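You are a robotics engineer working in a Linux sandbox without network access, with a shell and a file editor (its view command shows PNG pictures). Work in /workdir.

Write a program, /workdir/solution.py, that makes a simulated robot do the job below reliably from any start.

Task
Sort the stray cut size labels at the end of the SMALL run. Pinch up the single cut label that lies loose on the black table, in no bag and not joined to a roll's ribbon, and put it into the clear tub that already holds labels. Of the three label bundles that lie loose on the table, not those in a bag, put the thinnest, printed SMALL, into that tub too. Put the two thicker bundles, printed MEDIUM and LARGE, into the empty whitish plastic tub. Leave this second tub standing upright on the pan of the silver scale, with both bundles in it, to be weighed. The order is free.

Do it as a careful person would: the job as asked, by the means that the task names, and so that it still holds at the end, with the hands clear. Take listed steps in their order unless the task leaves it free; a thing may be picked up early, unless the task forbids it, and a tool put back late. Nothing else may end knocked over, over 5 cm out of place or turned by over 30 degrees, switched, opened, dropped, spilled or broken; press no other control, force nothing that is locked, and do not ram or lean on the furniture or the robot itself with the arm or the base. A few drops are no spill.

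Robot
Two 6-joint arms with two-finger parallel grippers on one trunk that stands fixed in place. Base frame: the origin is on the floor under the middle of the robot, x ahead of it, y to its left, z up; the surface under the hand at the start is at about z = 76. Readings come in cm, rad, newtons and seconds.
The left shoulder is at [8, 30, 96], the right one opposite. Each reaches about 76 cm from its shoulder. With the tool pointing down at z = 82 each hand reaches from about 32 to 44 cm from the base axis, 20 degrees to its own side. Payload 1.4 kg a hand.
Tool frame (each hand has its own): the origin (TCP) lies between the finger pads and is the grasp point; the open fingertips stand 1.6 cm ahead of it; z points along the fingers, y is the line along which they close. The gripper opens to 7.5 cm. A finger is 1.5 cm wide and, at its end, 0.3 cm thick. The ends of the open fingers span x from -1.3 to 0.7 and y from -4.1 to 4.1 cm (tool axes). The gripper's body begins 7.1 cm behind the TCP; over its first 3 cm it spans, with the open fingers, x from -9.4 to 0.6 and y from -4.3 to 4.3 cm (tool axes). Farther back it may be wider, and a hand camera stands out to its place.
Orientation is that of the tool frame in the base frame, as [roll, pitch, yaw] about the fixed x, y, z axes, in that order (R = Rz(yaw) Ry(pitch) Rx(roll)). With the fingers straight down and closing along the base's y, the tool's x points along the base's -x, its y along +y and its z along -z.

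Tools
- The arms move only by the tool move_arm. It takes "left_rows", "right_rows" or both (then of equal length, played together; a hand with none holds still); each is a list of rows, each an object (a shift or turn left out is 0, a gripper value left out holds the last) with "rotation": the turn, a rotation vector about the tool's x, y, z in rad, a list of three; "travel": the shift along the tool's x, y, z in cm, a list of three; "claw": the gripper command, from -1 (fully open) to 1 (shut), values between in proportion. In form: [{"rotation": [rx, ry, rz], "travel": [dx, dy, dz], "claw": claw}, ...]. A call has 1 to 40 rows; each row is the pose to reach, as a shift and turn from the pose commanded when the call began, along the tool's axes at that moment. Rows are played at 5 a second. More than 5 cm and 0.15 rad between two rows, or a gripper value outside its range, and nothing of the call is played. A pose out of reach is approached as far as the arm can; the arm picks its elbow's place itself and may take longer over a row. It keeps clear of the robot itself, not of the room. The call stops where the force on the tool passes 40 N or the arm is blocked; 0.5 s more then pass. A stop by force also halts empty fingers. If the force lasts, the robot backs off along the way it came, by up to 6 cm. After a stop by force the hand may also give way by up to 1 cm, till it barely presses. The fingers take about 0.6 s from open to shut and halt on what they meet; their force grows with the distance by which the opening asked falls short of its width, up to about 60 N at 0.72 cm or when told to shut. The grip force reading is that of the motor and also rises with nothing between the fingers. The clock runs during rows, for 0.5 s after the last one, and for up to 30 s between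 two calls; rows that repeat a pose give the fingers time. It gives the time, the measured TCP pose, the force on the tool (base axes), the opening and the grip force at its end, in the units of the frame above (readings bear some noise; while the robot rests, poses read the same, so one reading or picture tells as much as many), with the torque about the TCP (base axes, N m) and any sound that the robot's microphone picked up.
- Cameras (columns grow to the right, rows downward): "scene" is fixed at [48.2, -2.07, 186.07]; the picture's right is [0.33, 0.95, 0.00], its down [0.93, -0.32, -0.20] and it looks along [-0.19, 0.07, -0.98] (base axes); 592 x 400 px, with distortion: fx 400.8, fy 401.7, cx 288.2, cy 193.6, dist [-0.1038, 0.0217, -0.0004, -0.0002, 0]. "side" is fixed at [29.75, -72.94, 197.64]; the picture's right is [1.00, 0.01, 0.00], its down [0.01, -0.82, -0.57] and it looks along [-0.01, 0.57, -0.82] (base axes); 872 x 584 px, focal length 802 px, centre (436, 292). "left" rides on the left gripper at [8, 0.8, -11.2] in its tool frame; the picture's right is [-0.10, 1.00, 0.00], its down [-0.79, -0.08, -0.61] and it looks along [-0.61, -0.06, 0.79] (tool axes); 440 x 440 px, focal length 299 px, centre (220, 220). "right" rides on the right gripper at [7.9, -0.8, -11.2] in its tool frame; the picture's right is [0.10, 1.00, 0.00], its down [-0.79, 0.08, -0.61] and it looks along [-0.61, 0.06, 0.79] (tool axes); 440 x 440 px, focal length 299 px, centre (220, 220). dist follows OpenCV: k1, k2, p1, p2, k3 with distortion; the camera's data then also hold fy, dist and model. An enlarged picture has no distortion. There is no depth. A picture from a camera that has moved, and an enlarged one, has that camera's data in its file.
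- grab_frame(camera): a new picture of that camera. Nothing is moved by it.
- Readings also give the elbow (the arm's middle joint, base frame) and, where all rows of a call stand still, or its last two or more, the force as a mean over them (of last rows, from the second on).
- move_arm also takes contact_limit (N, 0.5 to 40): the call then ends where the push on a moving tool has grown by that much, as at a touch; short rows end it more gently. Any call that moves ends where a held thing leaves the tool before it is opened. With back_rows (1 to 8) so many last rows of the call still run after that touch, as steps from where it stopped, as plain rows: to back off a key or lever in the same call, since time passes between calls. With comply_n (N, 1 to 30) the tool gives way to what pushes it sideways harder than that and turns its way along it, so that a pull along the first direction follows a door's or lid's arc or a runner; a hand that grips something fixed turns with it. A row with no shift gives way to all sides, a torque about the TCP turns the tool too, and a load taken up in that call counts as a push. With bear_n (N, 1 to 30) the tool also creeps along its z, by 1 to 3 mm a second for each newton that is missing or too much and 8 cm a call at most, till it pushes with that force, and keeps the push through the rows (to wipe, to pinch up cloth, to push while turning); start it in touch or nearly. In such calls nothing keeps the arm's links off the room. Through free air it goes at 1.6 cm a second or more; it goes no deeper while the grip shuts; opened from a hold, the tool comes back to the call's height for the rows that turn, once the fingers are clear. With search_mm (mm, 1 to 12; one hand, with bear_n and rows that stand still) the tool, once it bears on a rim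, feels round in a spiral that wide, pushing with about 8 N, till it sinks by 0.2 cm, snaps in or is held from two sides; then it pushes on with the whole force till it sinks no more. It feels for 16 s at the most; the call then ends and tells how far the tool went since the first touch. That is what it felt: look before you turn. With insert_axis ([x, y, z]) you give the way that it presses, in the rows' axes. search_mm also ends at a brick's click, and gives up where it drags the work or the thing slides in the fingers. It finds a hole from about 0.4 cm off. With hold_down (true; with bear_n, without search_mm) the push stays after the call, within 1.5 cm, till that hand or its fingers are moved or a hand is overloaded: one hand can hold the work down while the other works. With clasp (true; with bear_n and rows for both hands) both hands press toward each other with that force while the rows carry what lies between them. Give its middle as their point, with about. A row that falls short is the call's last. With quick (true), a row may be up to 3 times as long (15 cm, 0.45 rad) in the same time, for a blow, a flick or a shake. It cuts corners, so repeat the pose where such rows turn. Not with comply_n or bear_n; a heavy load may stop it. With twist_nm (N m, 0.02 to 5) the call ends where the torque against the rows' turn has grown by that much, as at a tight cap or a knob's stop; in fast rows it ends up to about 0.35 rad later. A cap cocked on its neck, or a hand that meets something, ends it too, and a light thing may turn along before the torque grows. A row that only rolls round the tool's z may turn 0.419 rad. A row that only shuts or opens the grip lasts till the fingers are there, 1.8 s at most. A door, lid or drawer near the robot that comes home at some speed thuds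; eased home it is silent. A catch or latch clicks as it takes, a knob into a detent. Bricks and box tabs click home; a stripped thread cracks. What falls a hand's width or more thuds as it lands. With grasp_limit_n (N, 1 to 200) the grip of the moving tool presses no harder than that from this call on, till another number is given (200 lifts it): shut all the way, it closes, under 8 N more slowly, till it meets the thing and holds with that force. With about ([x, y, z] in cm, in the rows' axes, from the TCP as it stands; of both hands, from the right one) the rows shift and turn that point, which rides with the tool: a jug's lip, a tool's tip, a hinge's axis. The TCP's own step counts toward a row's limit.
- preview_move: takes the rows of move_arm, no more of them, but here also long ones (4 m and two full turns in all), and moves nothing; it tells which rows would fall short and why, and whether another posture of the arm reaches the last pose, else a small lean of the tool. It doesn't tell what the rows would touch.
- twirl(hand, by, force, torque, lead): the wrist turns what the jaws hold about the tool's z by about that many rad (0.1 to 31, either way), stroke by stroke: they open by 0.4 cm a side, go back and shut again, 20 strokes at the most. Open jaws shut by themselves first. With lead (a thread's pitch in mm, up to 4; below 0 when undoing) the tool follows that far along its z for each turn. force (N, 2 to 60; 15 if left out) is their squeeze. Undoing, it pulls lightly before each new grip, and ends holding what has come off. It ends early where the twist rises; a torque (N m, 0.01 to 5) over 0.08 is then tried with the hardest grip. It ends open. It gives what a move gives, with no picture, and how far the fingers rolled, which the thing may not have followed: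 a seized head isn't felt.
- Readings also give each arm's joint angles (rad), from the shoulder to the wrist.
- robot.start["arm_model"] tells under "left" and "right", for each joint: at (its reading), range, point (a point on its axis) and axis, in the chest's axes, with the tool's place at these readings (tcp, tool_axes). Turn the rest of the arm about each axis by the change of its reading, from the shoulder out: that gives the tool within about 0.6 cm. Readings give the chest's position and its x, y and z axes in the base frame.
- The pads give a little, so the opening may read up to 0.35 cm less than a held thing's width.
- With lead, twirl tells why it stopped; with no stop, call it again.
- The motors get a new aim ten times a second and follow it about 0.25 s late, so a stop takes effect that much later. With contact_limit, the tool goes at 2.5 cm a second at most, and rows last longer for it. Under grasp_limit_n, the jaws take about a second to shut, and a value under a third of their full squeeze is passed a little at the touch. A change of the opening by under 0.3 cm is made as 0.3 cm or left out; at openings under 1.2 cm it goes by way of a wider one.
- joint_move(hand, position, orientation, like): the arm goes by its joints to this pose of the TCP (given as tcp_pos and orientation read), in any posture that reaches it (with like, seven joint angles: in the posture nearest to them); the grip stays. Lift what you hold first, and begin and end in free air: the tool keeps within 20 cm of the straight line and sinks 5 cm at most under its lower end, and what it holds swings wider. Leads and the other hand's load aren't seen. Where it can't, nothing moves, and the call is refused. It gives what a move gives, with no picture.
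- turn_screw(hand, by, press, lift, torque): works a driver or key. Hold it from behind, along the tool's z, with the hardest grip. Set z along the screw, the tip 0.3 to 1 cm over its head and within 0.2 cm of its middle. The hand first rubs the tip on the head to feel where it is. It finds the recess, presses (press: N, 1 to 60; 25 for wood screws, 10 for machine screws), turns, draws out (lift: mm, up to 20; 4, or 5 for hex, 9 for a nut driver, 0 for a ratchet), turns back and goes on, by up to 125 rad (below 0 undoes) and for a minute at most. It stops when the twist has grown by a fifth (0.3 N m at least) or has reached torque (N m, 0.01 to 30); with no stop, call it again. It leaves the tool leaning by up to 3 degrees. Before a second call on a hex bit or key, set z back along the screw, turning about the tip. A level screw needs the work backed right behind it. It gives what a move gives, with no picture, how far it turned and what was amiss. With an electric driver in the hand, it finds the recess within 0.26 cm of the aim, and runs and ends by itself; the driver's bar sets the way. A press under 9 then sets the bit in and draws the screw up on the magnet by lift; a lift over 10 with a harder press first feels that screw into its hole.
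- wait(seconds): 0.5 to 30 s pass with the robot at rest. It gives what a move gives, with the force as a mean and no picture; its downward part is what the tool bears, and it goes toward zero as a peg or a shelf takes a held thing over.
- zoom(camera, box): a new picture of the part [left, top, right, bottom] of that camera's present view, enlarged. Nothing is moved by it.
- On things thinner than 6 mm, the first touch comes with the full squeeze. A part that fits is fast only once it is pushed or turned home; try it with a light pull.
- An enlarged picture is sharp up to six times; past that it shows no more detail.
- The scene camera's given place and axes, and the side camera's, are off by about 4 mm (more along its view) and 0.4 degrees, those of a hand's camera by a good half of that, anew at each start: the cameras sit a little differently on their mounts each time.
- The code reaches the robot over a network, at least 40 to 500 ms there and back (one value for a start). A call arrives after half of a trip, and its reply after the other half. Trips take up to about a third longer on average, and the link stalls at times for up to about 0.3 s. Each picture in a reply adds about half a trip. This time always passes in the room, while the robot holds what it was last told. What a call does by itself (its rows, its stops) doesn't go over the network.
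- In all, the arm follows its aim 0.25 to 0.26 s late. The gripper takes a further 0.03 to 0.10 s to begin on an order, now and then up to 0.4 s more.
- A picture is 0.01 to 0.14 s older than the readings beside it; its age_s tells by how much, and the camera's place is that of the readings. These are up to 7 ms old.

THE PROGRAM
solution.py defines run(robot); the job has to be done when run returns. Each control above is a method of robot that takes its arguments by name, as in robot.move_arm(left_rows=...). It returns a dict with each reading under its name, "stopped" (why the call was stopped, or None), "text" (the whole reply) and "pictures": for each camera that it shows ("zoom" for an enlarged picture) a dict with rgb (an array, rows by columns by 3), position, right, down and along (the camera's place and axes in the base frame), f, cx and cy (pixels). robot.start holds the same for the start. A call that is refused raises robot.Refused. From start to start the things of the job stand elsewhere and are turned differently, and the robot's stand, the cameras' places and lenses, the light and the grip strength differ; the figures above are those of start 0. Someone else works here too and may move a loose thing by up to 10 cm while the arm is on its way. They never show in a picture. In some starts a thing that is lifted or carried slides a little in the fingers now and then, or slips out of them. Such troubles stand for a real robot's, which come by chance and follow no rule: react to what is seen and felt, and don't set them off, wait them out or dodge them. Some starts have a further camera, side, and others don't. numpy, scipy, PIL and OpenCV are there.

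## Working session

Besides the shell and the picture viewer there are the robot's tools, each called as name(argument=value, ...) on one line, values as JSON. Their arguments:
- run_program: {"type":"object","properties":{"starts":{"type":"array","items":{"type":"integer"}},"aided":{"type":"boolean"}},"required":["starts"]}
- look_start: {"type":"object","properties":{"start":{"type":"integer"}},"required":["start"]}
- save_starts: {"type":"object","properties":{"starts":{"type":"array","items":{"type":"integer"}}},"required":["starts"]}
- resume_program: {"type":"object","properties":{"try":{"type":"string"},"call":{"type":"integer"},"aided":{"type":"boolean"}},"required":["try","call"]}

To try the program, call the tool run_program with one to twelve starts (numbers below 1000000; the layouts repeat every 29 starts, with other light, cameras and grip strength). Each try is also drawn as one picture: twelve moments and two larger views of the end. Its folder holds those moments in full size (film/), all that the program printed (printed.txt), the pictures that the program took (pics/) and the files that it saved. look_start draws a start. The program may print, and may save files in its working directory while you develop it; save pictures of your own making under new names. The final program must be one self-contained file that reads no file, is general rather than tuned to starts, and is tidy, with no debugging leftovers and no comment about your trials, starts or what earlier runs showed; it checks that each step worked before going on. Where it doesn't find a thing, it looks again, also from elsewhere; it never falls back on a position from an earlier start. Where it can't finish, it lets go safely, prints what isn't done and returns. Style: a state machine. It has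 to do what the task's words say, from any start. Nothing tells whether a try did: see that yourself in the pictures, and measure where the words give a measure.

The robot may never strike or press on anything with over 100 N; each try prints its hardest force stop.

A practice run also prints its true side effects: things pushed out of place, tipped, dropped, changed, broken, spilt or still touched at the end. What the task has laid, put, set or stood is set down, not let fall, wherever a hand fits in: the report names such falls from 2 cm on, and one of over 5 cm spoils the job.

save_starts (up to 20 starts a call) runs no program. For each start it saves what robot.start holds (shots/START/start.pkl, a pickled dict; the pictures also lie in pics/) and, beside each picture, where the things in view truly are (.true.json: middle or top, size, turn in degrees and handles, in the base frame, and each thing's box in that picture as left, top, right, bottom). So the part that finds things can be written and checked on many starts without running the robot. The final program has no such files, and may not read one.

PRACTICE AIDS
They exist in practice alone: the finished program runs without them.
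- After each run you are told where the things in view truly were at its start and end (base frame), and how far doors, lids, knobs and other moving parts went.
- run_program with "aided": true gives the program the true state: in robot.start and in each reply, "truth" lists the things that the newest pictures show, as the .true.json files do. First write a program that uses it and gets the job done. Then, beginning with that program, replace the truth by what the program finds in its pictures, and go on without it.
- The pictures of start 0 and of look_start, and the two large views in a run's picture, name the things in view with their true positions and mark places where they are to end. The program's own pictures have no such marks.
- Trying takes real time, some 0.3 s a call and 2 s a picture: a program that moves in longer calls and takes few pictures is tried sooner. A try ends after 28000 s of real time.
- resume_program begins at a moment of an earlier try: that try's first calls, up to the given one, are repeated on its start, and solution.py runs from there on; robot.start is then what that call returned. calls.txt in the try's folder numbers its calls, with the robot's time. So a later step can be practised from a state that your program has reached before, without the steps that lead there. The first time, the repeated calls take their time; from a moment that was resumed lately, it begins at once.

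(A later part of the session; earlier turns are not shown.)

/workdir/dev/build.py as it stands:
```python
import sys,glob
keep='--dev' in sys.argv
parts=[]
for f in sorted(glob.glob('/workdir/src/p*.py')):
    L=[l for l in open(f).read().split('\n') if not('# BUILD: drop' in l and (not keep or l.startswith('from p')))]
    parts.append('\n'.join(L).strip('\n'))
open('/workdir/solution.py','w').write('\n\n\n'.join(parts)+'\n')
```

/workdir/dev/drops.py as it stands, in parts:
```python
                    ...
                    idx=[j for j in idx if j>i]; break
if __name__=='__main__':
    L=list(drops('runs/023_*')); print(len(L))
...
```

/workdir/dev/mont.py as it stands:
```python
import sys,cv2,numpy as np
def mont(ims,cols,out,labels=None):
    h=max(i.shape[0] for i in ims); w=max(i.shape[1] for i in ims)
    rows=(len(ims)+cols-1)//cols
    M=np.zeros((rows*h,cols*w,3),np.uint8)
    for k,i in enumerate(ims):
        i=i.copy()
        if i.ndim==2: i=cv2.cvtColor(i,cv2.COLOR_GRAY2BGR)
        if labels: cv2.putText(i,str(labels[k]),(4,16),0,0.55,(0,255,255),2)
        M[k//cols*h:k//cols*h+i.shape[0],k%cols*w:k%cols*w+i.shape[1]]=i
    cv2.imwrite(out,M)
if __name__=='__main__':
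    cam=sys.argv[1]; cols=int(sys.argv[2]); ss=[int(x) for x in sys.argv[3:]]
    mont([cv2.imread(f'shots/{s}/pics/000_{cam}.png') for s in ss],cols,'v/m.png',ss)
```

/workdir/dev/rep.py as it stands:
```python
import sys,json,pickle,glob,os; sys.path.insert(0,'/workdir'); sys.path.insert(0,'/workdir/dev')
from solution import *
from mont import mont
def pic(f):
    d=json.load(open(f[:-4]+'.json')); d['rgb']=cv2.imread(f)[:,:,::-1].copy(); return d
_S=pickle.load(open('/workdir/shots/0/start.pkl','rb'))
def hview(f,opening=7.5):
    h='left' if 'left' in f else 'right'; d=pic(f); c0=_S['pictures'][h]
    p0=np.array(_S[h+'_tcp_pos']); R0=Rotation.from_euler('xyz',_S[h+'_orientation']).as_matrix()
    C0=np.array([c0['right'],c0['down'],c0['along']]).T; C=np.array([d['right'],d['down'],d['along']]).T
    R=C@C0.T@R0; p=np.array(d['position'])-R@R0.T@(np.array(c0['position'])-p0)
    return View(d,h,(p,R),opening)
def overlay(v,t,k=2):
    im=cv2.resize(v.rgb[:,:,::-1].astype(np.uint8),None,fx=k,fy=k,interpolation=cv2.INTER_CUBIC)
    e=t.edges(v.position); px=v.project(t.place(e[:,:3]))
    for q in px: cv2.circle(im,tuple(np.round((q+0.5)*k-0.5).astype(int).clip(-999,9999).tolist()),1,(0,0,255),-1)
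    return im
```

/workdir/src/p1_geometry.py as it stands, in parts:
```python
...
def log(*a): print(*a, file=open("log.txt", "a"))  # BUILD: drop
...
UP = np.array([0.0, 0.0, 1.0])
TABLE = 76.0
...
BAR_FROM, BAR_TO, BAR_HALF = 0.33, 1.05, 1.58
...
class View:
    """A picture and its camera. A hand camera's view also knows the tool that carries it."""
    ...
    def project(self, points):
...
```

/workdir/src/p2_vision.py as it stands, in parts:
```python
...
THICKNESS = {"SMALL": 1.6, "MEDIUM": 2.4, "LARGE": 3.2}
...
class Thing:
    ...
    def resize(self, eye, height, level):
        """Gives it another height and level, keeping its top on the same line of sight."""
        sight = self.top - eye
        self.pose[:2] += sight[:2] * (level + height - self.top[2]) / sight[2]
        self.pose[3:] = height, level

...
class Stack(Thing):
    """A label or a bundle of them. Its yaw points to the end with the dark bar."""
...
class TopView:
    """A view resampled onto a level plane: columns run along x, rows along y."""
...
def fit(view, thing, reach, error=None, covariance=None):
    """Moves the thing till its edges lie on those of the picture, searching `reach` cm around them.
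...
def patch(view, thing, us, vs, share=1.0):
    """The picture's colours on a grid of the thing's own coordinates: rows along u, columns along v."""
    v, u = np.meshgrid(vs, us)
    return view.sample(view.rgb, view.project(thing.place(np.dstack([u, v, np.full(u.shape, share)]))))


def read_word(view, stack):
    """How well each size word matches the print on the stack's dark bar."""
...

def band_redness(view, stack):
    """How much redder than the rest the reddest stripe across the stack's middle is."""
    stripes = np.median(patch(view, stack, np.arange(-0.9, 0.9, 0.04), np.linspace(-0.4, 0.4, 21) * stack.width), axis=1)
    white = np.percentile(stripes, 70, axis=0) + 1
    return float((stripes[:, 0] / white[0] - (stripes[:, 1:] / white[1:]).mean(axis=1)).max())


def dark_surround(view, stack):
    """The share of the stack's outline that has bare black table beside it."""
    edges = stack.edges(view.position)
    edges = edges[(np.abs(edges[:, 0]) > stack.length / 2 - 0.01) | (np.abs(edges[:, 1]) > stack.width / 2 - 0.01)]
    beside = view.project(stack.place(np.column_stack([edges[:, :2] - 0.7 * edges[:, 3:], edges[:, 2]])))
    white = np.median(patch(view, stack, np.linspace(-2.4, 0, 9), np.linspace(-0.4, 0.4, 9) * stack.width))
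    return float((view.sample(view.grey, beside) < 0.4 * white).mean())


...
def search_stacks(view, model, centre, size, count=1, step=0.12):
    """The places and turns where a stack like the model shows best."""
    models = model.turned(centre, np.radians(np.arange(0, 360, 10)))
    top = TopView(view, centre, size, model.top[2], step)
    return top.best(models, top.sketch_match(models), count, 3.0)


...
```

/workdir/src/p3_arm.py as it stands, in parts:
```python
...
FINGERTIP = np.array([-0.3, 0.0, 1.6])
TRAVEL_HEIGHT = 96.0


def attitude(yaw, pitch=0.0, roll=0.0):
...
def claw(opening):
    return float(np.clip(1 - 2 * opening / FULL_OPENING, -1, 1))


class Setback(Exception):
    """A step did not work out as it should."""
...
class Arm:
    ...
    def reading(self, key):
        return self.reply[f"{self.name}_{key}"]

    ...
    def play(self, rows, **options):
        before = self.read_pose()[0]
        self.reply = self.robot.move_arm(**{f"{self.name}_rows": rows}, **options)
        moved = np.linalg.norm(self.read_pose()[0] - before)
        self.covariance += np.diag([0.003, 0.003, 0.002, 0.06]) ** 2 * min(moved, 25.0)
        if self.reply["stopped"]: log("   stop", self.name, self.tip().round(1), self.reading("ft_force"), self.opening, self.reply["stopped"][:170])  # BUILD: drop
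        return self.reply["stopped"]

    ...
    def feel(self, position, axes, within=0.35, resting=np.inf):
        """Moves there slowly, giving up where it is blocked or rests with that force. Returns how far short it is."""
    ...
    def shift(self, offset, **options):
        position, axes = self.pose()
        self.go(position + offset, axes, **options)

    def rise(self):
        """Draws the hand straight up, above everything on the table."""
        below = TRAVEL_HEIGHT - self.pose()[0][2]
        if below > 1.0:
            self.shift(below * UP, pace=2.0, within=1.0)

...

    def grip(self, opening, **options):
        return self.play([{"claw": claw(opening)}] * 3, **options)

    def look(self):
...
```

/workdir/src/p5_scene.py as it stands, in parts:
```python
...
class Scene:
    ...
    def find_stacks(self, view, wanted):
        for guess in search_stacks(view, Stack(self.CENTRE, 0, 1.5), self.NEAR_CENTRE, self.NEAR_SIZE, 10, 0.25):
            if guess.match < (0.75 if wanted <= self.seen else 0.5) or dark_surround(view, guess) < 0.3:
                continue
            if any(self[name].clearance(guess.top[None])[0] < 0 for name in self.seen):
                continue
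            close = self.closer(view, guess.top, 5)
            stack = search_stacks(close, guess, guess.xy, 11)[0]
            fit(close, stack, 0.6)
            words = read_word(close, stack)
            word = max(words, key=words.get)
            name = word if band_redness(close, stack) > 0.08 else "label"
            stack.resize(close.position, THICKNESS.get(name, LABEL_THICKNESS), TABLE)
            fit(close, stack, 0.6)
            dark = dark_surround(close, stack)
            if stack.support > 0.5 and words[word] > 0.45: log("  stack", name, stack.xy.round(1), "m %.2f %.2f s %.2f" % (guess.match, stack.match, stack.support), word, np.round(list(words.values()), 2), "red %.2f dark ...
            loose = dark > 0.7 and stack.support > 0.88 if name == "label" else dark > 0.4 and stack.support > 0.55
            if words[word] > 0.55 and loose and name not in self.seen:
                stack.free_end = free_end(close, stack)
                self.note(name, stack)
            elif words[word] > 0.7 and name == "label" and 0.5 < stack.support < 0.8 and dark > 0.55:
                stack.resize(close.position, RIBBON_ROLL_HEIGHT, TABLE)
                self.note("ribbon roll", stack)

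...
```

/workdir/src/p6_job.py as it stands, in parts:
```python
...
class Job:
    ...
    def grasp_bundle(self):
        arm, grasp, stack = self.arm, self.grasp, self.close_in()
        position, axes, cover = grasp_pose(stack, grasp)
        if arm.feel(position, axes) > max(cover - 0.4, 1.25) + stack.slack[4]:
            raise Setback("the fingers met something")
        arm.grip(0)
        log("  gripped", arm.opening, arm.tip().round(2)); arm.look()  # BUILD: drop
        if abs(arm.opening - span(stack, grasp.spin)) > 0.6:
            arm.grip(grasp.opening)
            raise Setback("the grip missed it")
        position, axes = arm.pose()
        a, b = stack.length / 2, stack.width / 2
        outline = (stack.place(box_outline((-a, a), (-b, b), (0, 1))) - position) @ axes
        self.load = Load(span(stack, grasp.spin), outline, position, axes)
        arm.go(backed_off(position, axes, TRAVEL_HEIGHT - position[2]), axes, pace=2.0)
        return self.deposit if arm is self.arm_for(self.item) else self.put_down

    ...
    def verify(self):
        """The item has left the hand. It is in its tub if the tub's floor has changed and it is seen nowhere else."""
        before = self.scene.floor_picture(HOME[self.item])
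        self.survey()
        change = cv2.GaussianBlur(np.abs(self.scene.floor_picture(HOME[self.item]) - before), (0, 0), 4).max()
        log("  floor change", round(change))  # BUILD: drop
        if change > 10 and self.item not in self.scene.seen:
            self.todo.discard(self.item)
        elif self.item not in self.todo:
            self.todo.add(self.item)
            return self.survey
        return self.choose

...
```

```bash
cd /workdir; grep -vE "^  (tub|scale|stack)" runs/027_start116/log.txt | sed 's/  */ /g' | cut -c1-170 | head -75
```

```text
survey None 0.0 0
choose None 10.2 4
prepare LARGE 10.2 4
 grasp 2.33 [0. 0.52 0. 0. 6.4 ] left
 sight Tub [40.0, 14.1, 0.0] n 75 s 0.86 [2.1 2.1] -0.23 [35.9 16. 94.8]
grasp_bundle LARGE 23.8 6
 sight Stack [35.85, 31.11, 5.47] n 2 s 1.00 [-0. 2.7] -0.12 [30.2 36.4 94.7]
 sight Stack [36.16, 30.59, 5.47] n 1 s 1.00 [0.4 2.6] -0.17 [33.5 33.5 83.7]
 sight Stack [36.17, 30.37, 5.47] n 1 s 1.00 [0.7 2.6] -0.22 [35.3 31.6 80.5]
 gripped 3.41 [36.62 29.86 77.18]
deposit LARGE 45.4 6
 entry [ 0.4 -0.2 -7.7] [ 0.44 -0.21 -0.87] fall 1.33
 sight Tub [40.03, 14.13, 0.0] n 2 s 0.75 [2.6 1.9] -0.32 [36.1 15.9 95.4]
 sight Tub [39.95, 13.99, -0.0] n 2 s 0.82 [2.7 2.1] -0.33 [41.5 13.5 91.1]
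 feel [ 0.55 -0.24 0.59] [2.4, -1.3, 1.7] [0.426, 0.178, 0.0, 2.093, 0.298, 1.538, -0.005] 
 sight Tub [39.89, 13.95, 0.0] n 2 s 0.85 [2.4 1.9] -0.29 [41.2 13.3 85.8]
 feel [ 0.03 -0.04 0.28] [0.6, 0.7, 1.1] [0.429, 0.201, 0.0, 2.142, 0.241, 1.539, 0.005] 
 down 0.28 [41.51 13.3 78.93] [0.0, 1.8, 2.3] 3.41
 empty? 0.0
verify LARGE 69.4 7
 floor change 54
choose LARGE 76.6 9
prepare MEDIUM 76.6 9
 grasp 1.87 [ 3.14 0.17 -0.24 0. 6.4 ] left
grasp_bundle MEDIUM 76.6 9
 sight Stack [26.05, 24.14, 2.37] n 1 s 1.00 [-0.3 2.8] 0.29 [27.6 29.1 95. ]
 sight Stack [26.24, 23.95, 2.37] n 1 s 1.00 [-0.3 2.6] 0.23 [26.4 25.5 82.8]
 sight Stack [26.26, 23.92, 2.37] n 1 s 1.00 [-0.4 2.5] 0.18 [26.3 24.3 79.1]
 gripped 3.63 [26.44 23.9 77.06]
deposit MEDIUM 102.3 9
 entry [-0.6 0.3 -5.1] [ 0.22 -0.1 -0.97] fall 0.59
 sight Tub [40.06, 14.07, -0.0] n 2 s 0.77 [1.5 2. ] -0.04 [35.9 16.3 95.5]
 sight Tub [39.98, 13.96, -0.0] n 2 s 0.81 [1.8 2.1] -0.02 [40.2 14. 91.5]
 feel [ 0.41 -0.38 0.34] [3.6, -1.0, 1.6] [0.44, 0.342, 0.0, 1.833, 0.663, 1.56, 0.002] 
 sight Tub [39.97, 14.09, -0.0] n 1 s 0.88 [1.9 2.1] -0.01 [39.9 13.9 85.6]
 feel [0.01 0.02 0.39] [-1.9, -0.2, 1.3] [0.429, 0.354, 0.0, 1.876, 0.62, 1.555, 0.0] 
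 down 0.06 [39.97 14.1 81.25] [-0.1, -0.3, 1.1] 3.44
 empty? 0.0
verify MEDIUM 126.4 10
 floor change 50
choose MEDIUM 133.4 12
prepare spare tub 133.4 12
 grasp 0 None left
lift_tub spare tub 133.4 12
 carry [3.93 1. 0.31 0. ]
 sight Tub [40.04, 14.19, 0.0] n 1 s 0.91 [1.9 1.7] -0.27 [37.2 17.3 94.8]
 sight Tub [39.47, 13.96, 0.0] n 2 s 0.76 [2.7 1.3] -0.15 [36.1 8.8 90.8]
 sight Tub [39.41, 13.98, 0.0] n 2 s 0.64 [2.8 1.3] -0.15 [35.3 8.5 89.1]
 rim gripped 0.4 [35.21 8.51 85.24]
stand_tub spare tub 159.2 13
 set 0.24 [1.0, -0.3, 2.3]
survey spare tub 173.0 13
choose spare tub 179.9 15
prepare SMALL 179.9 15
 grasp 2.57 [0. 0.17 0. 0. 6.4 ] right
 sight Tub [47.12, -24.41, -0.0] n 76 s 0.79 [-2.8 1.8] -0.32 [ 43.1 -25.4 95. ]
grasp_bundle SMALL 189.6 17
 sight Stack [27.68, 9.96, 2.93] n 2 s 0.97 [-2.7 -0.9] -0.41 [31.4 6.9 94.6]
 sight Stack [27.49, 9.61, 2.93] n 1 s 0.91 [-2.5 -0.8] -0.41 [28.6 9.7 82.1]
 sight Stack [27.4, 9.61, 2.93] n 2 s 0.85 [-2.6 -0.6] -0.42 [27.8 9.5 78.6]
 gripped 3.41 [27.16 9.63 76.13]
deposit SMALL 214.7 17
 entry [-1.3 -0.2 -7.4] [ 0.34 0.04 -0.94] fall 2.12
 sight Tub [47.17, -24.58, 0.0] n 2 s 0.63 [-2.8 1.8] -0.35 [ 43.1 -25.3 94.7]
 sight Tub [47.09, -24.57, 0.0] n 2 s 0.67 [-3.6 2.6] -0.37 [ 46.4 -24.8 90.7]
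 feel [0.51 0.14 0.61] [0.5, 0.8, 1.3] [0.108, 0.354, 0.0, 1.813, 0.55, 1.511, 0.007] 
 sight Tub [47.09, -24.51, 0.0] n 2 s 0.63 [-2.9 2.1] -0.25 [ 46.6 -24.5 85.8]
 down 0.06 [ 46.63 -24.53 78.97] [-0.2, -1.3, 2.3] 3.41
 empty? 0.0
verify SMALL 241.3 18
 floor change 33
choose SMALL 247.9 19
prepare SMALL 247.9 19
 grasp 2.35 [0. 0. 0. 0. 6.4] right
grasp_bundle SMALL 247.9 20
```

```bash
cd /workdir; for s in 112 114 109; do echo == $s; awk '/^pinch_label/{f=1} /^deposit/{f=0} f' runs/027_start$s/log.txt | sed 's/  */ /g' | cut -c1-190; done; grep -n "40 N\|passed" runs/027_start11[24]/log.txt | cut -c1-250; for d in runs/02[67]_*; do echo -n "$(grep -c '^  bear' $d/log.txt) "; done
```

```text
== 112
pinch_label label 18.1 5
 sight Stack [27.44, -19.95, 5.63] n 1 s 1.00 [-1. 1.4] -0.44 [ 27.4 -20.3 94.2]
 sight Stack [27.39, -19.75, 5.63] n 1 s 0.99 [-1.1 1.4] -0.37 [ 26.8 -19.6 81.1]
 sight Stack [27.36, -19.66, 5.63] n 1 s 1.00 [-1.2 1.4] -0.29 [ 26.6 -19.1 77.1]
 bear [-0.62 0.55 -0.36] [-4.4, -0.2, 18.0]
 pinched 0.2 [ 26.8 -19.6 78.6]
== 114
pinch_label label 16.9 5
 sight Stack [27.45, -19.9, 5.61] n 2 s 1.00 [-1.6 -1.8] -0.34 [ 28. -20.3 94.2]
 sight Stack [27.12, -19.92, 5.61] n 1 s 1.00 [-1.6 -1.7] -0.26 [ 27. -19.4 81.2]
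 sight Stack [27.09, -20.02, 5.61] n 1 s 0.99 [-1.8 -1.6] -0.17 [ 26.4 -19.2 77. ]
 bear [-0.73 0.35 -0.39] [-4.1, 0.8, 17.6]
 stop right [ 27.3 -20.1 75.8] [-0.1, 0.5, 1.3] 1.12 stopped in row 10 (right hand): the held thing left the tool; the commanded pose is now the measured one
 bear [ 0.27 0.41 -0.42] [-2.2, -0.6, 18.1]
 pinched 0.14 [ 27.2 -20. 78.6]
== 109
pinch_label label 17.9 5
 sight Stack [32.77, -25.62, 5.6] n 2 s 1.00 [-0.1 -3.5] -0.11 [ 33.2 -24.2 94.1]
 sight Stack [32.51, -25.61, 5.59] n 1 s 0.99 [-0.2 -3.3] -0.24 [ 32. -24.9 81.2]
 sight Stack [32.45, -25.54, 5.6] n 1 s 0.99 [-0.2 -3.1] -0.2 [ 31.8 -25.1 77.2]
 bear [-0.83 -0.01 -0.18] [-1.5, 0.7, 16.7]
 stop right [ 31.9 -25.5 76. ] [1.1, 0.0, 0.0] 2.34 stopped in row 7 (right hand): the held thing left the tool; the commanded pose is now the measured one
 bear [-0.23 -0.03 -0.24] [-3.2, 0.5, 17.7]
 pinched 0.14 [ 31.8 -25.6 78.3]
runs/027_start112/log.txt:84:   stop left [28.9 21.1 77.3] [-0.5, 0.6, 2.7] 5.77 stopped in row 1 (left hand): the force on the tool passed its limit at 40 N (the readings are from after the stop); the commanded pose is now the measured one
runs/027_start114/log.txt:118:   stop left [31.2 25.9 77. ] [-0.7, 1.6, 2.6] 5.77 stopped in row 1 (left hand): the force on the tool passed its limit at 40 N (the readings are from after the stop); the commanded pose is now the measured one
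1 2 2 1 2 4 1 1 1 2 1 1 1 1 2 1 0 2 
```

```bash
cd /workdir; grep -E "^  (tub|scale|stack)|^survey|^verify|^search" runs/027_start116/log.txt | sed 's/  */ /g' | cut -c1-150 | head -34; echo; grep -vE "^  (tub|scale|stack)" runs/027_start116/log.txt | sed 's/  */ /g' | cut -c1-150 | sed -n '75,100p'; echo; sed -n '74,90p' runs/027_start112/log.txt | sed 's/  */ /g' | cut -c1-130; ls runs/027_start116/pics | grep png | head -20 | tr '\n' ' '
```

```text
survey None 0.0 0
 scale [58.8 21.3 77.8] 0.96 1.0 107.0
 tub [39.9 14. 87.8] 0.9 0.96 0.2
 tub [ 47.3 -24.7 87.8] 0.78 0.82 5.8
 stack SMALL [27.9 7.8] m 0.96 0.94 s 0.99 SMALL [0.85 0.3 0.32] red 0.46 dark 1.00
 stack LARGE [36. 29.4] m 0.94 0.95 s 0.77 LARGE [0.43 0.26 0.81] red 0.46 dark 1.00
 stack SMALL [ 27.8 -25.3] m 0.84 0.79 s 0.73 SMALL [0.85 0.28 0.29] red 0.15 dark 0.92
 stack MEDIUM [26.2 23.7] m 0.81 0.78 s 0.93 MEDIUM [0.51 0.74 0.31] red 0.45 dark 0.69
verify LARGE 69.4 7
 stack SMALL [27.9 7.8] m 0.97 0.94 s 0.98 SMALL [0.85 0.3 0.32] red 0.47 dark 1.00
 stack SMALL [ 27.8 -25.3] m 0.84 0.79 s 0.73 SMALL [0.85 0.28 0.29] red 0.15 dark 0.92
 stack MEDIUM [26.2 23.7] m 0.81 0.78 s 0.93 MEDIUM [0.51 0.74 0.31] red 0.46 dark 0.69
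verify MEDIUM 126.4 10
 stack SMALL [27.9 7.8] m 0.96 0.94 s 0.99 SMALL [0.85 0.3 0.32] red 0.47 dark 1.00
 stack SMALL [ 27.8 -25.3] m 0.84 0.79 s 0.73 SMALL [0.85 0.28 0.29] red 0.14 dark 0.92
survey spare tub 173.0 13
 tub [58.9 20.3 89.6] 0.8 0.96 9.4
 stack SMALL [27.9 7.8] m 0.96 0.94 s 0.99 SMALL [0.86 0.31 0.32] red 0.48 dark 1.00
 stack SMALL [ 27.8 -25.3] m 0.84 0.79 s 0.73 SMALL [0.85 0.28 0.29] red 0.15 dark 0.92
verify SMALL 241.3 18
 tub [ 46.9 -25. 87.8] 0.78 0.8 10.6
 stack SMALL [ 27.8 -25.3] m 0.84 0.79 s 0.73 SMALL [0.85 0.28 0.28] red 0.14 dark 0.92
survey SMALL 281.4 20
 stack SMALL [ 37.7 -32.5] m 0.59 0.60 s 0.64 SMALL [0.86 0.3 0.29] red 0.16 dark 0.31
search SMALL 284.6 22
survey SMALL 334.8 33
search SMALL 341.6 35
 stack label [42.4 1.4] m 0.55 0.56 s 0.52 SMALL [0.5 0.37 0.23] red 0.02 dark 0.32
survey SMALL 390.5 45
search label 397.3 47
 stack label [ 29.9 -30.5] m 0.63 0.61 s 0.80 SMALL [0.46 0.14 0.04] red 0.01 dark 0.69
 stack label [42.4 1.4] m 0.55 0.56 s 0.53 SMALL [0.51 0.37 0.24] red 0.02 dark 0.31
survey label 448.8 59
search label 455.6 61

grasp_bundle SMALL 247.9 20
 sight Stack [26.83, -24.74, 5.6] n 2 s 0.83 [-3. 2.1] 0.14 [ 27.6 -25.5 94.3]
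 sight Stack [26.78, -24.56, 5.59] n 2 s 0.83 [-3.1 1.8] 0.51 [ 26.7 -24.7 82.1]
 sight Stack [26.81, -24.57, 5.6] n 2 s 0.84 [-3.1 1.8] 0.73 [ 26.9 -24.6 78.8]
 stop right [ 26.7 -24.6 77. ] [1.0, -1.1, 0.6] 6.39 stopped in row 4 (right hand): the force on the tool changed by as much as was asked; the command
 feel [-0.09 -0.01 1.07] [1.0, -1.1, 0.6] [0.08, 0.225, 0.0, 2.499, 0.386, 1.517, 0.768] 
 stop right [ 26.7 -24.6 77. ] [1.2, 0.3, 0.5] 6.39 stopped in row 2 (right hand): the force on the tool changed by as much as was asked; the commande
 feel [-0.15 -0.01 1.06] [1.2, 0.3, 0.5] [0.08, 0.223, 0.0, 2.501, 0.387, 1.518, 0.768] 
 gripped 0.19 [ 26.34 -24.55 77.03]
SETBACK SMALL the grip missed it
recover SMALL 278.5 20
survey SMALL 281.4 20
 fallen SMALL [ 28.2 -26.4 77.5] 55 [ 28.1 -24.7 2.8 5.6 76. ] 3.5 1.6 0.66 0.0 0.975
choose SMALL 284.6 22
search SMALL 284.6 22
SETBACK SMALL the SMALL cannot be found
recover SMALL 334.8 33
survey SMALL 334.8 33
 fallen SMALL [ 28.2 -26.4 77.5] 55 [ 28.1 -24.7 2.8 5.6 76. ] 3.5 1.6 0.66 0.0 0.975
choose SMALL 341.6 35
search SMALL 341.6 35
SETBACK SMALL the SMALL cannot be found
recover SMALL 390.5 45
survey SMALL 390.5 45
 fallen SMALL [ 28.2 -26.4 77.5] 55 [ 28.1 -24.7 2.8 5.6 76. ] 3.5 1.6 0.66 0.0 0.975
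choose SMALL 397.3 47

 floor change 29
choose SMALL 184.6 15
prepare MEDIUM 184.6 15
 grasp 0.75 [4.71 0.17 0.24 0. 7.3 ] left
grasp_bundle MEDIUM 184.6 16
 sight Stack [29.21, 21.24, 6.15] n 1 s 1.00 [1.3 0.5] 0.39 [25.7 24.5 94.8]
 sight Stack [29.21, 21.11, 6.15] n 1 s 1.00 [1.5 0.1] 0.31 [28.4 22.3 82.5]
 sight Stack [29.13, 21.04, 6.15] n 1 s 1.00 [1.6 0.1] 0.28 [28.9 21.4 78.8]
 feel [-0.1 0.02 0.46] [-4.7, 2.9, 11.9] [0.459, 0.049, 0.0, 2.679, 0.113, 1.477, -1.206] 
 feel [-0.04 0.11 0.41] [-7.2, 1.7, 22.1] [0.452, 0.058, 0.0, 2.674, 0.119, 1.473, -1.206] 
 stop left [28.9 21.1 77.3] [-0.5, 0.6, 2.7] 5.77 stopped in row 1 (left hand): the force on the tool passed its limit at 40 N (th
 gripped 5.77 [28.91 21.05 77.28]
deposit MEDIUM 205.5 16
 entry [-0.7 0.2 -4.8] [ 0.23 -0.06 -0.97] fall 0.72
 sight Tub [42.21, 21.95, -0.0] n 2 s 0.68 [0.9 0.7] 0.28 [38.2 21.8 95.5]
 sight Tub [42.2, 21.97, 0.0] n 2 s 0.83 [0.8 0.9] 0.34 [42. 21.9 91.8]
 feel [0.4 0.09 0.46] [-1.7, 0.2, 1.3] [0.209, 0.347, 0.0, 1.831, 0.691, 1.553, -0.031] 
000_left.png 000_right.png 000_scene.png 000_side.png 007_scene.png 008_zoom.png 009_zoom.png 010_zoom.png 011_zoom.png 012_zoom.png 013_zoom.png 015_zoom.png 016_zoom.png 017_zoom.png 020_left.png 024_left.png 027_left.png 030_left.png 033_left.png 038_left.png 
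```

```bash
cd /workdir; python3 - <<'E'
import glob,re,collections
lab=[];bun=[]
for f in sorted(glob.glob('runs/02[2-7]_*/log.txt')):
    seen=set()
    for l in open(f):
        if l.startswith('choose'): break
        m=re.match(r'  stack (\w+) \[\s*([-\d.]+)\s+([-\d.]+)\s*\] m ([\d.]+) ([\d.]+) s ([\d.]+).*red ([-\d.]+) dark ([\d.]+)',l)
        if m:
            x,y=float(m[2]),float(m[3]); r=float(m[7])
            if y<-15 and x<35 and float(m[8])>0.7: lab.append((r,f[5:17],float(m[6])))
            elif y>-6 and float(m[8])>0.4 and float(m[4])>0.6: bun.append((r,f[5:17],m[1]))
print(sorted(lab)[::-1][:12],len(lab)); print(sorted(bun)[:10],len(bun))
E
python3 - <<'E'
import sys; sys.path.insert(0,'/workdir/dev')
from rep import *
ims=[]
for n in ('011','012','013','015'):
    im=cv2.imread(f'/workdir/runs/027_start116/pics/{n}_zoom.png'); h,w=im.shape[:2]
    ims.append(cv2.resize(im[h//2-100:h//2+100,w//2-100:w//2+100],None,fx=1.5,fy=1.5))
mont(ims,4,'/workdir/v/m.png')
E
```

```text
[(0.15, '027_start116', 0.73), (0.03, '025_start51/', 1.0), (0.03, '023_start51/', 1.0), (0.02, '026_start106', 1.0), (0.02, '026_start101', 1.0), (0.02, '023_start55/', 1.0), (0.02, '022_start45/', 0.99), (0.01, '027_start117', 1.0), (0.01, '027_start114', 0.99), (0.01, '027_start113', 1.0), (0.01, '027_start111', 0.99), (0.01, '027_start110', 1.0)] 37
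[(0.21, '027_start112', 'SMALL'), (0.24, '022_start40/', 'LARGE'), (0.24, '023_start50/', 'LARGE'), (0.24, '023_start50/', 'MEDIUM'), (0.27, '027_start112', 'LARGE'), (0.28, '022_start40/', 'MEDIUM'), (0.28, '022_start46/', 'SMALL'), (0.28, '026_start103', 'SMALL'), (0.28, '027_start108', 'LARGE'), (0.29, '023_start55/', 'LARGE')] 111
```

View /workdir/v/m.png

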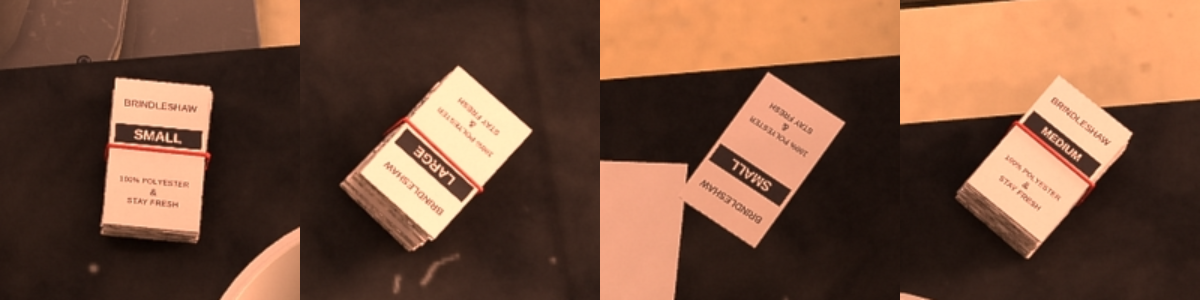

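```bash
cd /workdir; cat > dev/t_red.py <<'E'
import sys; sys.path.insert(0,'/workdir/dev')
from rep import *
import re
from multiprocessing import Pool
def red2(view, stack):
    across = np.linspace(-0.4, 0.4, 21) * stack.width
    stripes = patch(view, stack, np.arange(-0.5, 0.5, 0.04), across).mean(axis=1)
    paper = np.percentile(patch(view, stack, np.arange(-1.0, -0.3, 0.05), across), 60, axis=(0, 1))
    ink = np.percentile(patch(view, stack, np.arange(BAR_FROM + 0.15, BAR_TO - 0.1, 0.05), across), 20, axis=(0, 1))
    shade = (stripes - ink) / np.maximum(paper - ink, 10)
    return float((shade[:, 0] - shade[:, 1:].mean(axis=1)).max())
def work(d):
    out=[]; C=[]
    for l in open(d+'/log.txt'):
        if l.startswith('choose'): break
        m=re.match(r'  stack (\w+) \[\s*([-\d.]+)\s+([-\d.]+)\s*\] m ([\d.]+) ([\d.]+) s ([\d.]+).*red ([-\d.]+) dark ([\d.]+)',l)
        if m:
            x,y=float(m[2]),float(m[3])
            if y<-15 and x<35 and float(m[8])>0.7: C.append(('label',x,y))
            elif y>-6 and float(m[8])>0.4 and float(m[4])>0.6: C.append((m[1],x,y))
    Z=[]
    for f in sorted(glob.glob(d+'/pics/0[0-2]*.png')):
        if int(os.path.basename(f)[:3])>3 and ('left' in f or 'right' in f): break
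        if 'zoom' in f: Z.append(View(pic(f)))
    for n,x,y in C:
        p=np.array([x,y,77.5]); v=min(Z,key=lambda v:np.linalg.norm(v.project(p)-np.array(v.grey.shape[::-1])/2)+1e4/v.focal[0])
        s=search_stacks(v,Stack((x,y),0,1.5),(x,y),11)[0]; fit(v,s,0.6)
        sup=[]
        for h in (0.03,THICKNESS.get(n,1.6)):
            t=copy.deepcopy(s); t.resize(v.position,h,TABLE); fit(v,t,0.6); sup.append(round(t.support,2))
        w=read_word(v,s); ws=sorted(w.values())
        out.append((n,d[5:],round(band_redness(v,s),2),round(red2(v,s),2),sup,max(w,key=w.get),round(ws[2],2),round(ws[2]-ws[1],2)))
    return out
if __name__=='__main__':
    R=sum(Pool(4).map(work,sorted(glob.glob('runs/02[2367]_*'))),[])
    L=[r for r in R if r[0]=='label']; B=[r for r in R if r[0]!='label']
    for r in sorted(L,key=lambda r:-r[3])[:4]: print(r)
    for r in sorted(B,key=lambda r:r[3])[:5]: print(r)
    print('word margin'); 
    for r in sorted(R,key=lambda r:r[7])[:4]: print(r)
    print('min word',min(r[6] for r in R),'label support',min(r[4][0] for r in L),'bundle support',sorted(r[4][1] for r in B)[:4],len(L),len(B))
E
python3 dev/t_red.py
```

```text
('label', '027_start116', 0.15, 0.09, [np.float64(0.99), np.float64(0.73)], 'SMALL', 0.85, 0.56)
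('label', '023_start51', 0.04, 0.03, [np.float64(1.0), np.float64(0.83)], 'SMALL', 0.84, 0.56)
('label', '022_start45', 0.02, 0.02, [np.float64(0.99), np.float64(0.58)], 'SMALL', 0.85, 0.52)
('label', '023_start50', 0.01, 0.02, [np.float64(1.0), np.float64(0.58)], 'SMALL', 0.87, 0.56)
('SMALL', '027_start112', 0.21, 0.29, [np.float64(0.93), np.float64(0.97)], 'SMALL', 0.88, 0.54)
('MEDIUM', '023_start50', 0.23, 0.32, [np.float64(0.89), np.float64(0.76)], 'MEDIUM', 0.76, 0.25)
('LARGE', '023_start50', 0.25, 0.32, [np.float64(0.97), np.float64(0.67)], 'LARGE', 0.81, 0.33)
('LARGE', '027_start112', 0.27, 0.34, [np.float64(0.98), np.float64(0.89)], 'LARGE', 0.81, 0.36)
('LARGE', '022_start40', 0.25, 0.35, [np.float64(1.0), np.float64(0.97)], 'LARGE', 0.85, 0.4)
word margin
('MEDIUM', '027_start114', 0.35, 0.42, [np.float64(1.0), np.float64(1.0)], 'MEDIUM', 0.7, 0.2)
('MEDIUM', '027_start108', 0.34, 0.44, [np.float64(1.0), np.float64(0.97)], 'MEDIUM', 0.74, 0.23)
('MEDIUM', '027_start116', 0.46, 0.55, [np.float64(0.97), np.float64(0.93)], 'MEDIUM', 0.74, 0.23)
('MEDIUM', '026_start103', 0.31, 0.41, [np.float64(0.9), np.float64(1.0)], 'MEDIUM', 0.77, 0.24)
min word 0.7 label support 0.99 bundle support [np.float64(0.65), np.float64(0.67), np.float64(0.68), np.float64(0.68)] 32 96
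```

```bash
cd /workdir; python3 - <<'E'
s=open('dev/t_red.py').read()
s=s.replace("return float((shade[:, 0] - shade[:, 1:].mean(axis=1)).max())","d=(shade[:, 0] - shade[:, 1:].mean(axis=1)); stack.u=round(-0.5+0.04*d.argmax(),2); stack.prof=shade; return float(d.max())")
s=s.replace("round(ws[2]-ws[1],2)))","round(ws[2]-ws[1],2),s.u,s.prof))")
s=s[:s.index("    for r in sorted(L")]+"""    print(sorted(set(float(r[8]) for r in B)))
    for r in sorted(L,key=lambda r:-r[3])[:1]+sorted(B,key=lambda r:r[3])[:1]: print(r[:4],r[8]); print(r[9][8:].T.round(2))
"""
open('dev/t_red2.py','w').write(s)
E
python3 dev/t_red2.py
```

```text
[0.1, 0.14, 0.18, 0.22, 0.26, 0.3, 0.34]
('label', '027_start116', 0.15, 0.09) 0.38
[[ 1.    1.    1.    1.    1.    1.    1.    1.    1.    1.    1.    1.03
   0.9   0.43  0.08  0.01  0.02]
 [ 1.    1.    1.    1.    1.    1.    1.    1.    1.    0.99  1.01  1.09
   0.97  0.42  0.01 -0.03 -0.01]
 [ 1.    1.    1.    0.99  0.99  0.99  1.    1.    1.    0.99  1.02  1.13
   1.02  0.41 -0.04 -0.06 -0.03]]
('SMALL', '027_start112', 0.21, 0.29) 0.18
[[ 0.95  0.94  0.93  0.93  0.93  0.97  0.99  0.82  0.56  0.57  0.84  1.04
   0.98  0.66  0.25  0.01 -0.01]
 [ 0.95  0.94  0.93  0.92  0.92  0.94  0.91  0.66  0.33  0.29  0.57  0.85
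   0.87  0.59  0.22  0.   -0.01]
 [ 0.95  0.94  0.93  0.92  0.92  0.94  0.9   0.66  0.32  0.28  0.57  0.84
   0.87  0.59  0.22  0.   -0.01]]
```

```bash
cd /workdir; python3 - <<'E'
p='src/p2_vision.py'; s=open(p).read()
old=s[s.index("def band_redness"):s.index("def dark_surround")]
new='''def band_redness(view, stack):
    """How much redder than any mix of paper and ink the reddest stripe across the stack's middle is."""
    across = np.linspace(-0.4, 0.4, 21) * stack.width
    paper = np.percentile(patch(view, stack, np.arange(-1.0, -0.3, 0.05), across), 60, axis=(0, 1))
    ink = np.percentile(patch(view, stack, np.arange(BAR_FROM + 0.15, BAR_TO - 0.1, 0.05), across), 20, axis=(0, 1))
    stripes = patch(view, stack, np.arange(-0.5, 0.5, 0.04), across).mean(axis=1)
    shade = np.clip((stripes - ink) / np.maximum(paper - ink, 10), 0.15, 1)
    return float((shade[:, 0] - shade[:, 1:].mean(axis=1)).max())


'''
s=s.replace(old,new); open(p,'w').write(s)
p='src/p5_scene.py'; s=open(p).read()
s=s.replace("band_redness(close, stack) > 0.08","band_redness(close, stack) > 0.13"); open(p,'w').write(s)
p='src/p3_arm.py'; s=open(p).read()
s=s.replace('''    def rise(self):''','''    def ease(self):
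        """Takes the push off a hand that rests on something."""
        push = self.reading("ft_force")[2]
        if push > 7:
            self.shift((push - 4) / STIFFNESS * UP)

    def rise(self):''')
s=s.replace("TRAVEL_HEIGHT = 96.0\n","TRAVEL_HEIGHT = 96.0\nSTIFFNESS = 25.0\n")
open(p,'w').write(s)
p='src/p6_job.py'; s=open(p).read()
s=s.replace('''        if arm.feel(position, axes) > max(cover - 0.4, 1.25) + stack.slack[4]:
            raise Setback("the fingers met something")
        arm.grip(0)
''','''        if arm.feel(position, axes, resting=9) > max(cover - 0.4, 1.25) + stack.slack[4]:
            raise Setback("the fingers met something")
        arm.ease()
        arm.grip(0)
''')
open(p,'w').write(s)
E
python3 dev/build.py --dev; python3 dev/t_red.py | cut -c1-70 | head -9
python3 - <<'E'
import glob,re,collections,numpy as np
M=collections.defaultdict(list)
for f in sorted(glob.glob('/workdir/runs/02[267]_*/log.txt')):
    tag=f[-20:-8]; first=True
    for l in open(f):
        if l.startswith('choose'): first=False
        if m:=re.match(r'  scale \[.*\] ([\d.]+) ([\d.]+) ([\d.]+)',l):
            if first: M['scale support'].append((float(m[2]),tag)); M['scale contrast'].append((float(m[3]),tag))
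        if m:=re.match(r'  tub \[\s*([-\d.]+)\s+([-\d.]+)\s+([\d.]+)\s*\] ([\d.]+) ([\d.]+) ([\d.]+)',l):
            k='ltub' if float(m[2])<-10 else 'stub'
            if float(m[4])>0.5: M[k+' support'].append((float(m[5]),tag))
            if first: M[k+' clutter'].append((float(m[6])*(1 if k=='ltub' else -1),tag))
        if m:=re.match(r'  sight (\w+) .* s ([\d.]+)',l):
            if float(m[2])>0.3: M['sight '+m[1]].append((float(m[2]),tag))
        if m:=re.match(r'  floor change (\d+)',l): M['floor'].append((float(m[1]),tag))
        if m:=re.match(r'  pinched ([\d.]+)',l): M['pinched'].append((float(m[1]),tag))
        if m:=re.match(r'  empty\? ([\d.]+)',l): M['empty'].append((-float(m[1]),tag))
        if m:=re.match(r'  rim gripped ([\d.]+)',l): M['rim'].append((float(m[1]),tag))
        if first and (m:=re.match(r'  stack (\w+) \[\s*([-\d.]+)\s+([-\d.]+)\s*\] m ([\d.]+) ([\d.]+) s ([\d.]+).*red ([-\d.]+) dark ([\d.]+)',l)):
            x,y=float(m[2]),float(m[3])
            k='label' if y<-15 and x<35 and float(m[8])>0.5 and float(m[4])>0.6 else 'bundle' if y>-6 and float(m[7])>0.15 and m[1]!='label' else None
            if k: M[k+' match'].append((float(m[4]),tag)); M[k+' support'].append((float(m[6]),tag)); M[k+' dark'].append((float(m[8]),tag))
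for k,v in M.items(): print(k,len(v),[(a,b[-3:]) for a,b in sorted(v)[:5]])
E
```

```text
('label', '027_start116', 0.02, 0.09, [np.float64(0.99), np.float64(0.
('label', '023_start51', 0.0, 0.03, [np.float64(1.0), np.float64(0.83)
('label', '022_start45', 0.0, 0.02, [np.float64(0.99), np.float64(0.58
('label', '023_start50', 0.01, 0.02, [np.float64(1.0), np.float64(0.58
('SMALL', '027_start112', 0.29, 0.29, [np.float64(0.93), np.float64(0.
('MEDIUM', '023_start50', 0.32, 0.32, [np.float64(0.89), np.float64(0.
('LARGE', '023_start50', 0.32, 0.32, [np.float64(0.97), np.float64(0.6
('LARGE', '027_start112', 0.34, 0.34, [np.float64(0.98), np.float64(0.
('LARGE', '022_start40', 0.35, 0.35, [np.float64(1.0), np.float64(0.97
scale support 26 [(0.92, '104'), (0.92, '112'), (0.94, 't42'), (0.96, 't45'), (0.96, '114')]
scale contrast 26 [(84.0, 't43'), (90.0, 't40'), (91.0, 't44'), (97.0, '101'), (98.0, '100')]
stub support 66 [(0.66, '110'), (0.69, '117'), (0.76, '115'), (0.78, '106'), (0.78, '109')]
stub clutter 26 [(-1.0, 't49'), (-0.9, 't40'), (-0.8, '105'), (-0.7, '103'), (-0.7, '112')]
ltub support 41 [(0.68, 't46'), (0.68, 't46'), (0.75, '112'), (0.75, '112'), (0.77, '107')]
ltub clutter 26 [(4.2, 't45'), (5.0, '117'), (5.1, '111'), (5.2, '109'), (5.4, 't44')]
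bundle match 78 [(0.78, '100'), (0.81, '116'), (0.82, 't43'), (0.83, '101'), (0.85, 't42')]
bundle support 78 [(0.65, '107'), (0.68, 't43'), (0.68, '107'), (0.77, '116'), (0.78, '105')]
bundle dark 78 [(0.65, 't44'), (0.69, 't40'), (0.69, '116'), (0.71, 't40'), (0.74, '100')]
label match 26 [(0.8, 't44'), (0.81, 't46'), (0.81, '107'), (0.82, 't43'), (0.82, '100')]
label support 26 [(0.73, '116'), (0.99, 't43'), (0.99, 't44'), (0.99, 't45'), (0.99, 't46')]
label dark 26 [(0.89, 't44'), (0.9, 't41'), (0.9, 't45'), (0.9, 't46'), (0.9, 't49')]
sight Tub 470 [(0.55, '112'), (0.56, 't46'), (0.57, 't40'), (0.58, '117'), (0.59, 't46')]
sight Stack 350 [(0.58, 't41'), (0.59, 't40'), (0.62, 't41'), (0.64, 't41'), (0.64, 't41')]
pinched 25 [(0.13, 't44'), (0.13, 't49'), (0.13, '108'), (0.13, '110'), (0.13, '117')]
empty 104 [(-3.42, 't46'), (-0.0, 't40'), (-0.0, 't40'), (-0.0, 't40'), (-0.0, 't40')]
rim 29 [(0.26, 't49'), (0.26, '102'), (0.27, 't40'), (0.3, '113'), (0.32, '108')]
floor 72 [(3.0, '112'), (11.0, '112'), (17.0, '109'), (20.0, '111'), (20.0, '115')]
```

```bash
cd /workdir; grep -vE "^  (tub|scale|stack|sight)|feel" runs/027_start112/log.txt | sed 's/  */ /g' | cut -c1-110 | head -40; for d in runs/02[267]_*; do awk '/^verify label/{f=1} f&&/floor change/{printf "%s ", $3; exit}' $d/log.txt; done
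```

```text
survey None 0.0 0
choose None 9.5 3
prepare label 9.5 4
 grasp 0.56 [ 1.57 0. 0. -0.85 5.3 ] right
pinch_label label 18.1 5
 bear [-0.62 0.55 -0.36] [-4.4, -0.2, 18.0]
 pinched 0.2 [ 26.8 -19.6 78.6]
deposit label 46.1 6
 entry [-0.8 -0.2 -7.4] [ 0.33 0.08 -0.94] fall 1.64
 down 0.09 [ 47.23 -18.98 78.98] [-0.5, 0.1, 1.8] 0.2
 empty? 0.0
verify label 67.0 6
 floor change 11
choose label 73.1 8
prepare LARGE 73.1 9
 grasp 2.78 [0. 0.17 0. 0. 6.4 ] left
grasp_bundle LARGE 80.6 11
 gripped 3.42 [34.65 39.53 77.25]
deposit LARGE 99.2 11
 entry [-1.3 0.3 -7.4] [ 0.33 -0.08 -0.94] fall 1.39
 down 0.28 [41.87 21.95 79.22] [-1.0, -0.3, 1.5] 3.42
 empty? 0.0
verify LARGE 120.7 11
 floor change 55
choose LARGE 126.7 13
prepare SMALL 126.7 13
 grasp 2.48 [0. 0. 0. 0. 6.4] right
grasp_bundle SMALL 126.7 13
 gripped 3.42 [26.83 13.32 76.06]
deposit SMALL 154.5 14
 entry [-1.3 -0.3 -7.4] [ 0.33 0.08 -0.94] fall 2.22
 down 0.09 [ 46.76 -19.2 78.92] [0.4, -0.3, -0.1] 3.39
 empty? 0.0
verify SMALL 178.5 14
 floor change 29
choose SMALL 184.6 15
prepare MEDIUM 184.6 15
 grasp 0.75 [4.71 0.17 0.24 0. 7.3 ] left
grasp_bundle MEDIUM 184.6 16
 stop left [28.9 21.1 77.3] [-0.5, 0.6, 2.7] 5.77 stopped in row 1 (left hand): the force on the tool passed i
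28 37 34 31 27 32 30 38 35 17 28 20 11 25 33 20 25 
```

```bash
cd /workdir; grep -vE "^  (scale|stack|sight)|feel" runs/027_start112/log.txt | sed 's/  */ /g' | cut -c1-110 | awk '/^deposit MEDIUM/{f=1} f' | head -30
```

```text
deposit MEDIUM 205.5 16
 entry [-0.7 0.2 -4.8] [ 0.23 -0.06 -0.97] fall 0.72
 down 0.13 [42.15 21.97 81.66] [-2.5, 1.5, 2.0] 5.94
 empty? 0.0
verify MEDIUM 224.8 16
 floor change 3
choose MEDIUM 230.6 17
prepare MEDIUM 230.6 18
 grasp 1.1 [ 1.57 0.17 -0.12 0. 7.3 ] left
grasp_bundle MEDIUM 230.6 18
 gripped 5.63 [28.03 22.18 76.69]
deposit MEDIUM 248.1 18
 entry [ 0.1 -0. -5.5] [ 0.38 -0.09 -0.92] fall 0.61
 down 0.26 [43.27 21.63 81.15] [0.2, 0.4, 1.9] 5.63
 empty? 0.0
verify MEDIUM 268.2 18
 floor change 55
choose MEDIUM 273.9 19
prepare spare tub 273.9 19
 grasp 0 None left
lift_tub spare tub 273.9 19
 carry [4.19 1. 0.31 0. ]
 rim gripped 0.38 [39.31 15.29 85.15]
stand_tub spare tub 292.7 20
 set 0.29 [1.1, -1.3, 1.7]
survey spare tub 303.6 20
 tub [59.7 25.1 89.6] 0.79 0.87 11.0
choose spare tub 309.3 21
finish spare tub 309.3 21
```

```bash
cd /workdir; python3 - <<'E'
p='src/p3_arm.py'; s=open(p).read()
s=s.replace('''    def grip(self, opening, **options):
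        return self.play([{"claw": claw(opening)}] * 3, **options)
''','''    def grip(self, opening):
        """Sets the fingers. A stop halts them, so the order is then given again."""
        for _ in range(3):
            if not self.play([{"claw": claw(opening)}] * 3):
                break
''')
open(p,'w').write(s)
p='src/p6_job.py'; s=open(p).read()
s=s.replace("if change > 10 and","if change > 7 and"); open(p,'w').write(s)
E
grep -n "grip(" src/p6_job.py | grep -v "^.*arm.grip([^,]*)$" ; ls runs/025_start56/pics | grep png | sed -n '14,40p' | tr '\n' ' '; echo; ls runs/027_start116/pics | grep png | tail -62 | head -16 | tr '\n' ' '
```

```text
107:            self.arm.grip(max(self.arm.opening + 0.8, 3.6))
273:        arm.grip(max(load.width + 1.5, 4.2))
017_right.png 021_right.png 023_right.png 025_right.png 032_right.png 040_scene.png 041_zoom.png 042_zoom.png 043_zoom.png 044_zoom.png 045_zoom.png 046_zoom.png 047_zoom.png 048_zoom.png 049_zoom.png 052_right.png 055_right.png 058_right.png 060_right.png 064_scene.png 065_zoom.png 066_zoom.png 067_zoom.png 068_zoom.png 069_zoom.png 070_zoom.png 071_zoom.png 
279_zoom.png 280_zoom.png 281_zoom.png 283_left.png 285_left.png 288_left.png 290_left.png 293_right.png 295_right.png 298_right.png 300_right.png 302_scene.png 303_zoom.png 304_zoom.png 305_zoom.png 306_zoom.png 
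```

```bash
cd /workdir; python3 - <<'E'
import sys; sys.path.insert(0,'/workdir/dev')
from rep import *
def crop(d,c,lo,hi):
    Z=[View(pic(f)) for f in sorted(glob.glob(d+'/pics/*zoom.png')) if lo<int(os.path.basename(f)[:3])<hi]
    p=np.array([*c,76.5]); v=min(Z,key=lambda v:np.linalg.norm(v.project(p)-np.array(v.grey.shape[::-1])/2)+1e4/v.focal[0])
    return TopView(v,c,15,76.4,0.05).rgb[:,:,::-1].astype(np.uint8)
ims=[crop('runs/025_start56',(30,-23),40,50)]
for n in ('055','058','060'): ims.append(cv2.resize(cv2.imread(f'runs/025_start56/pics/{n}_right.png'),(301,301)))
ims.append(crop('runs/027_start116',(28,-25),270,307))
ims.append(cv2.resize(cv2.imread('runs/027_start116/pics/293_right.png'),(301,301)))
ims.append(cv2.resize(cv2.imread('runs/025_start56/pics/032_right.png'),(301,301)))
ims.append(cv2.resize(cv2.imread('runs/025_start56/pics/025_right.png'),(301,301)))
mont(ims,4,'v/m.png')
E
```

```text
(no output)
```

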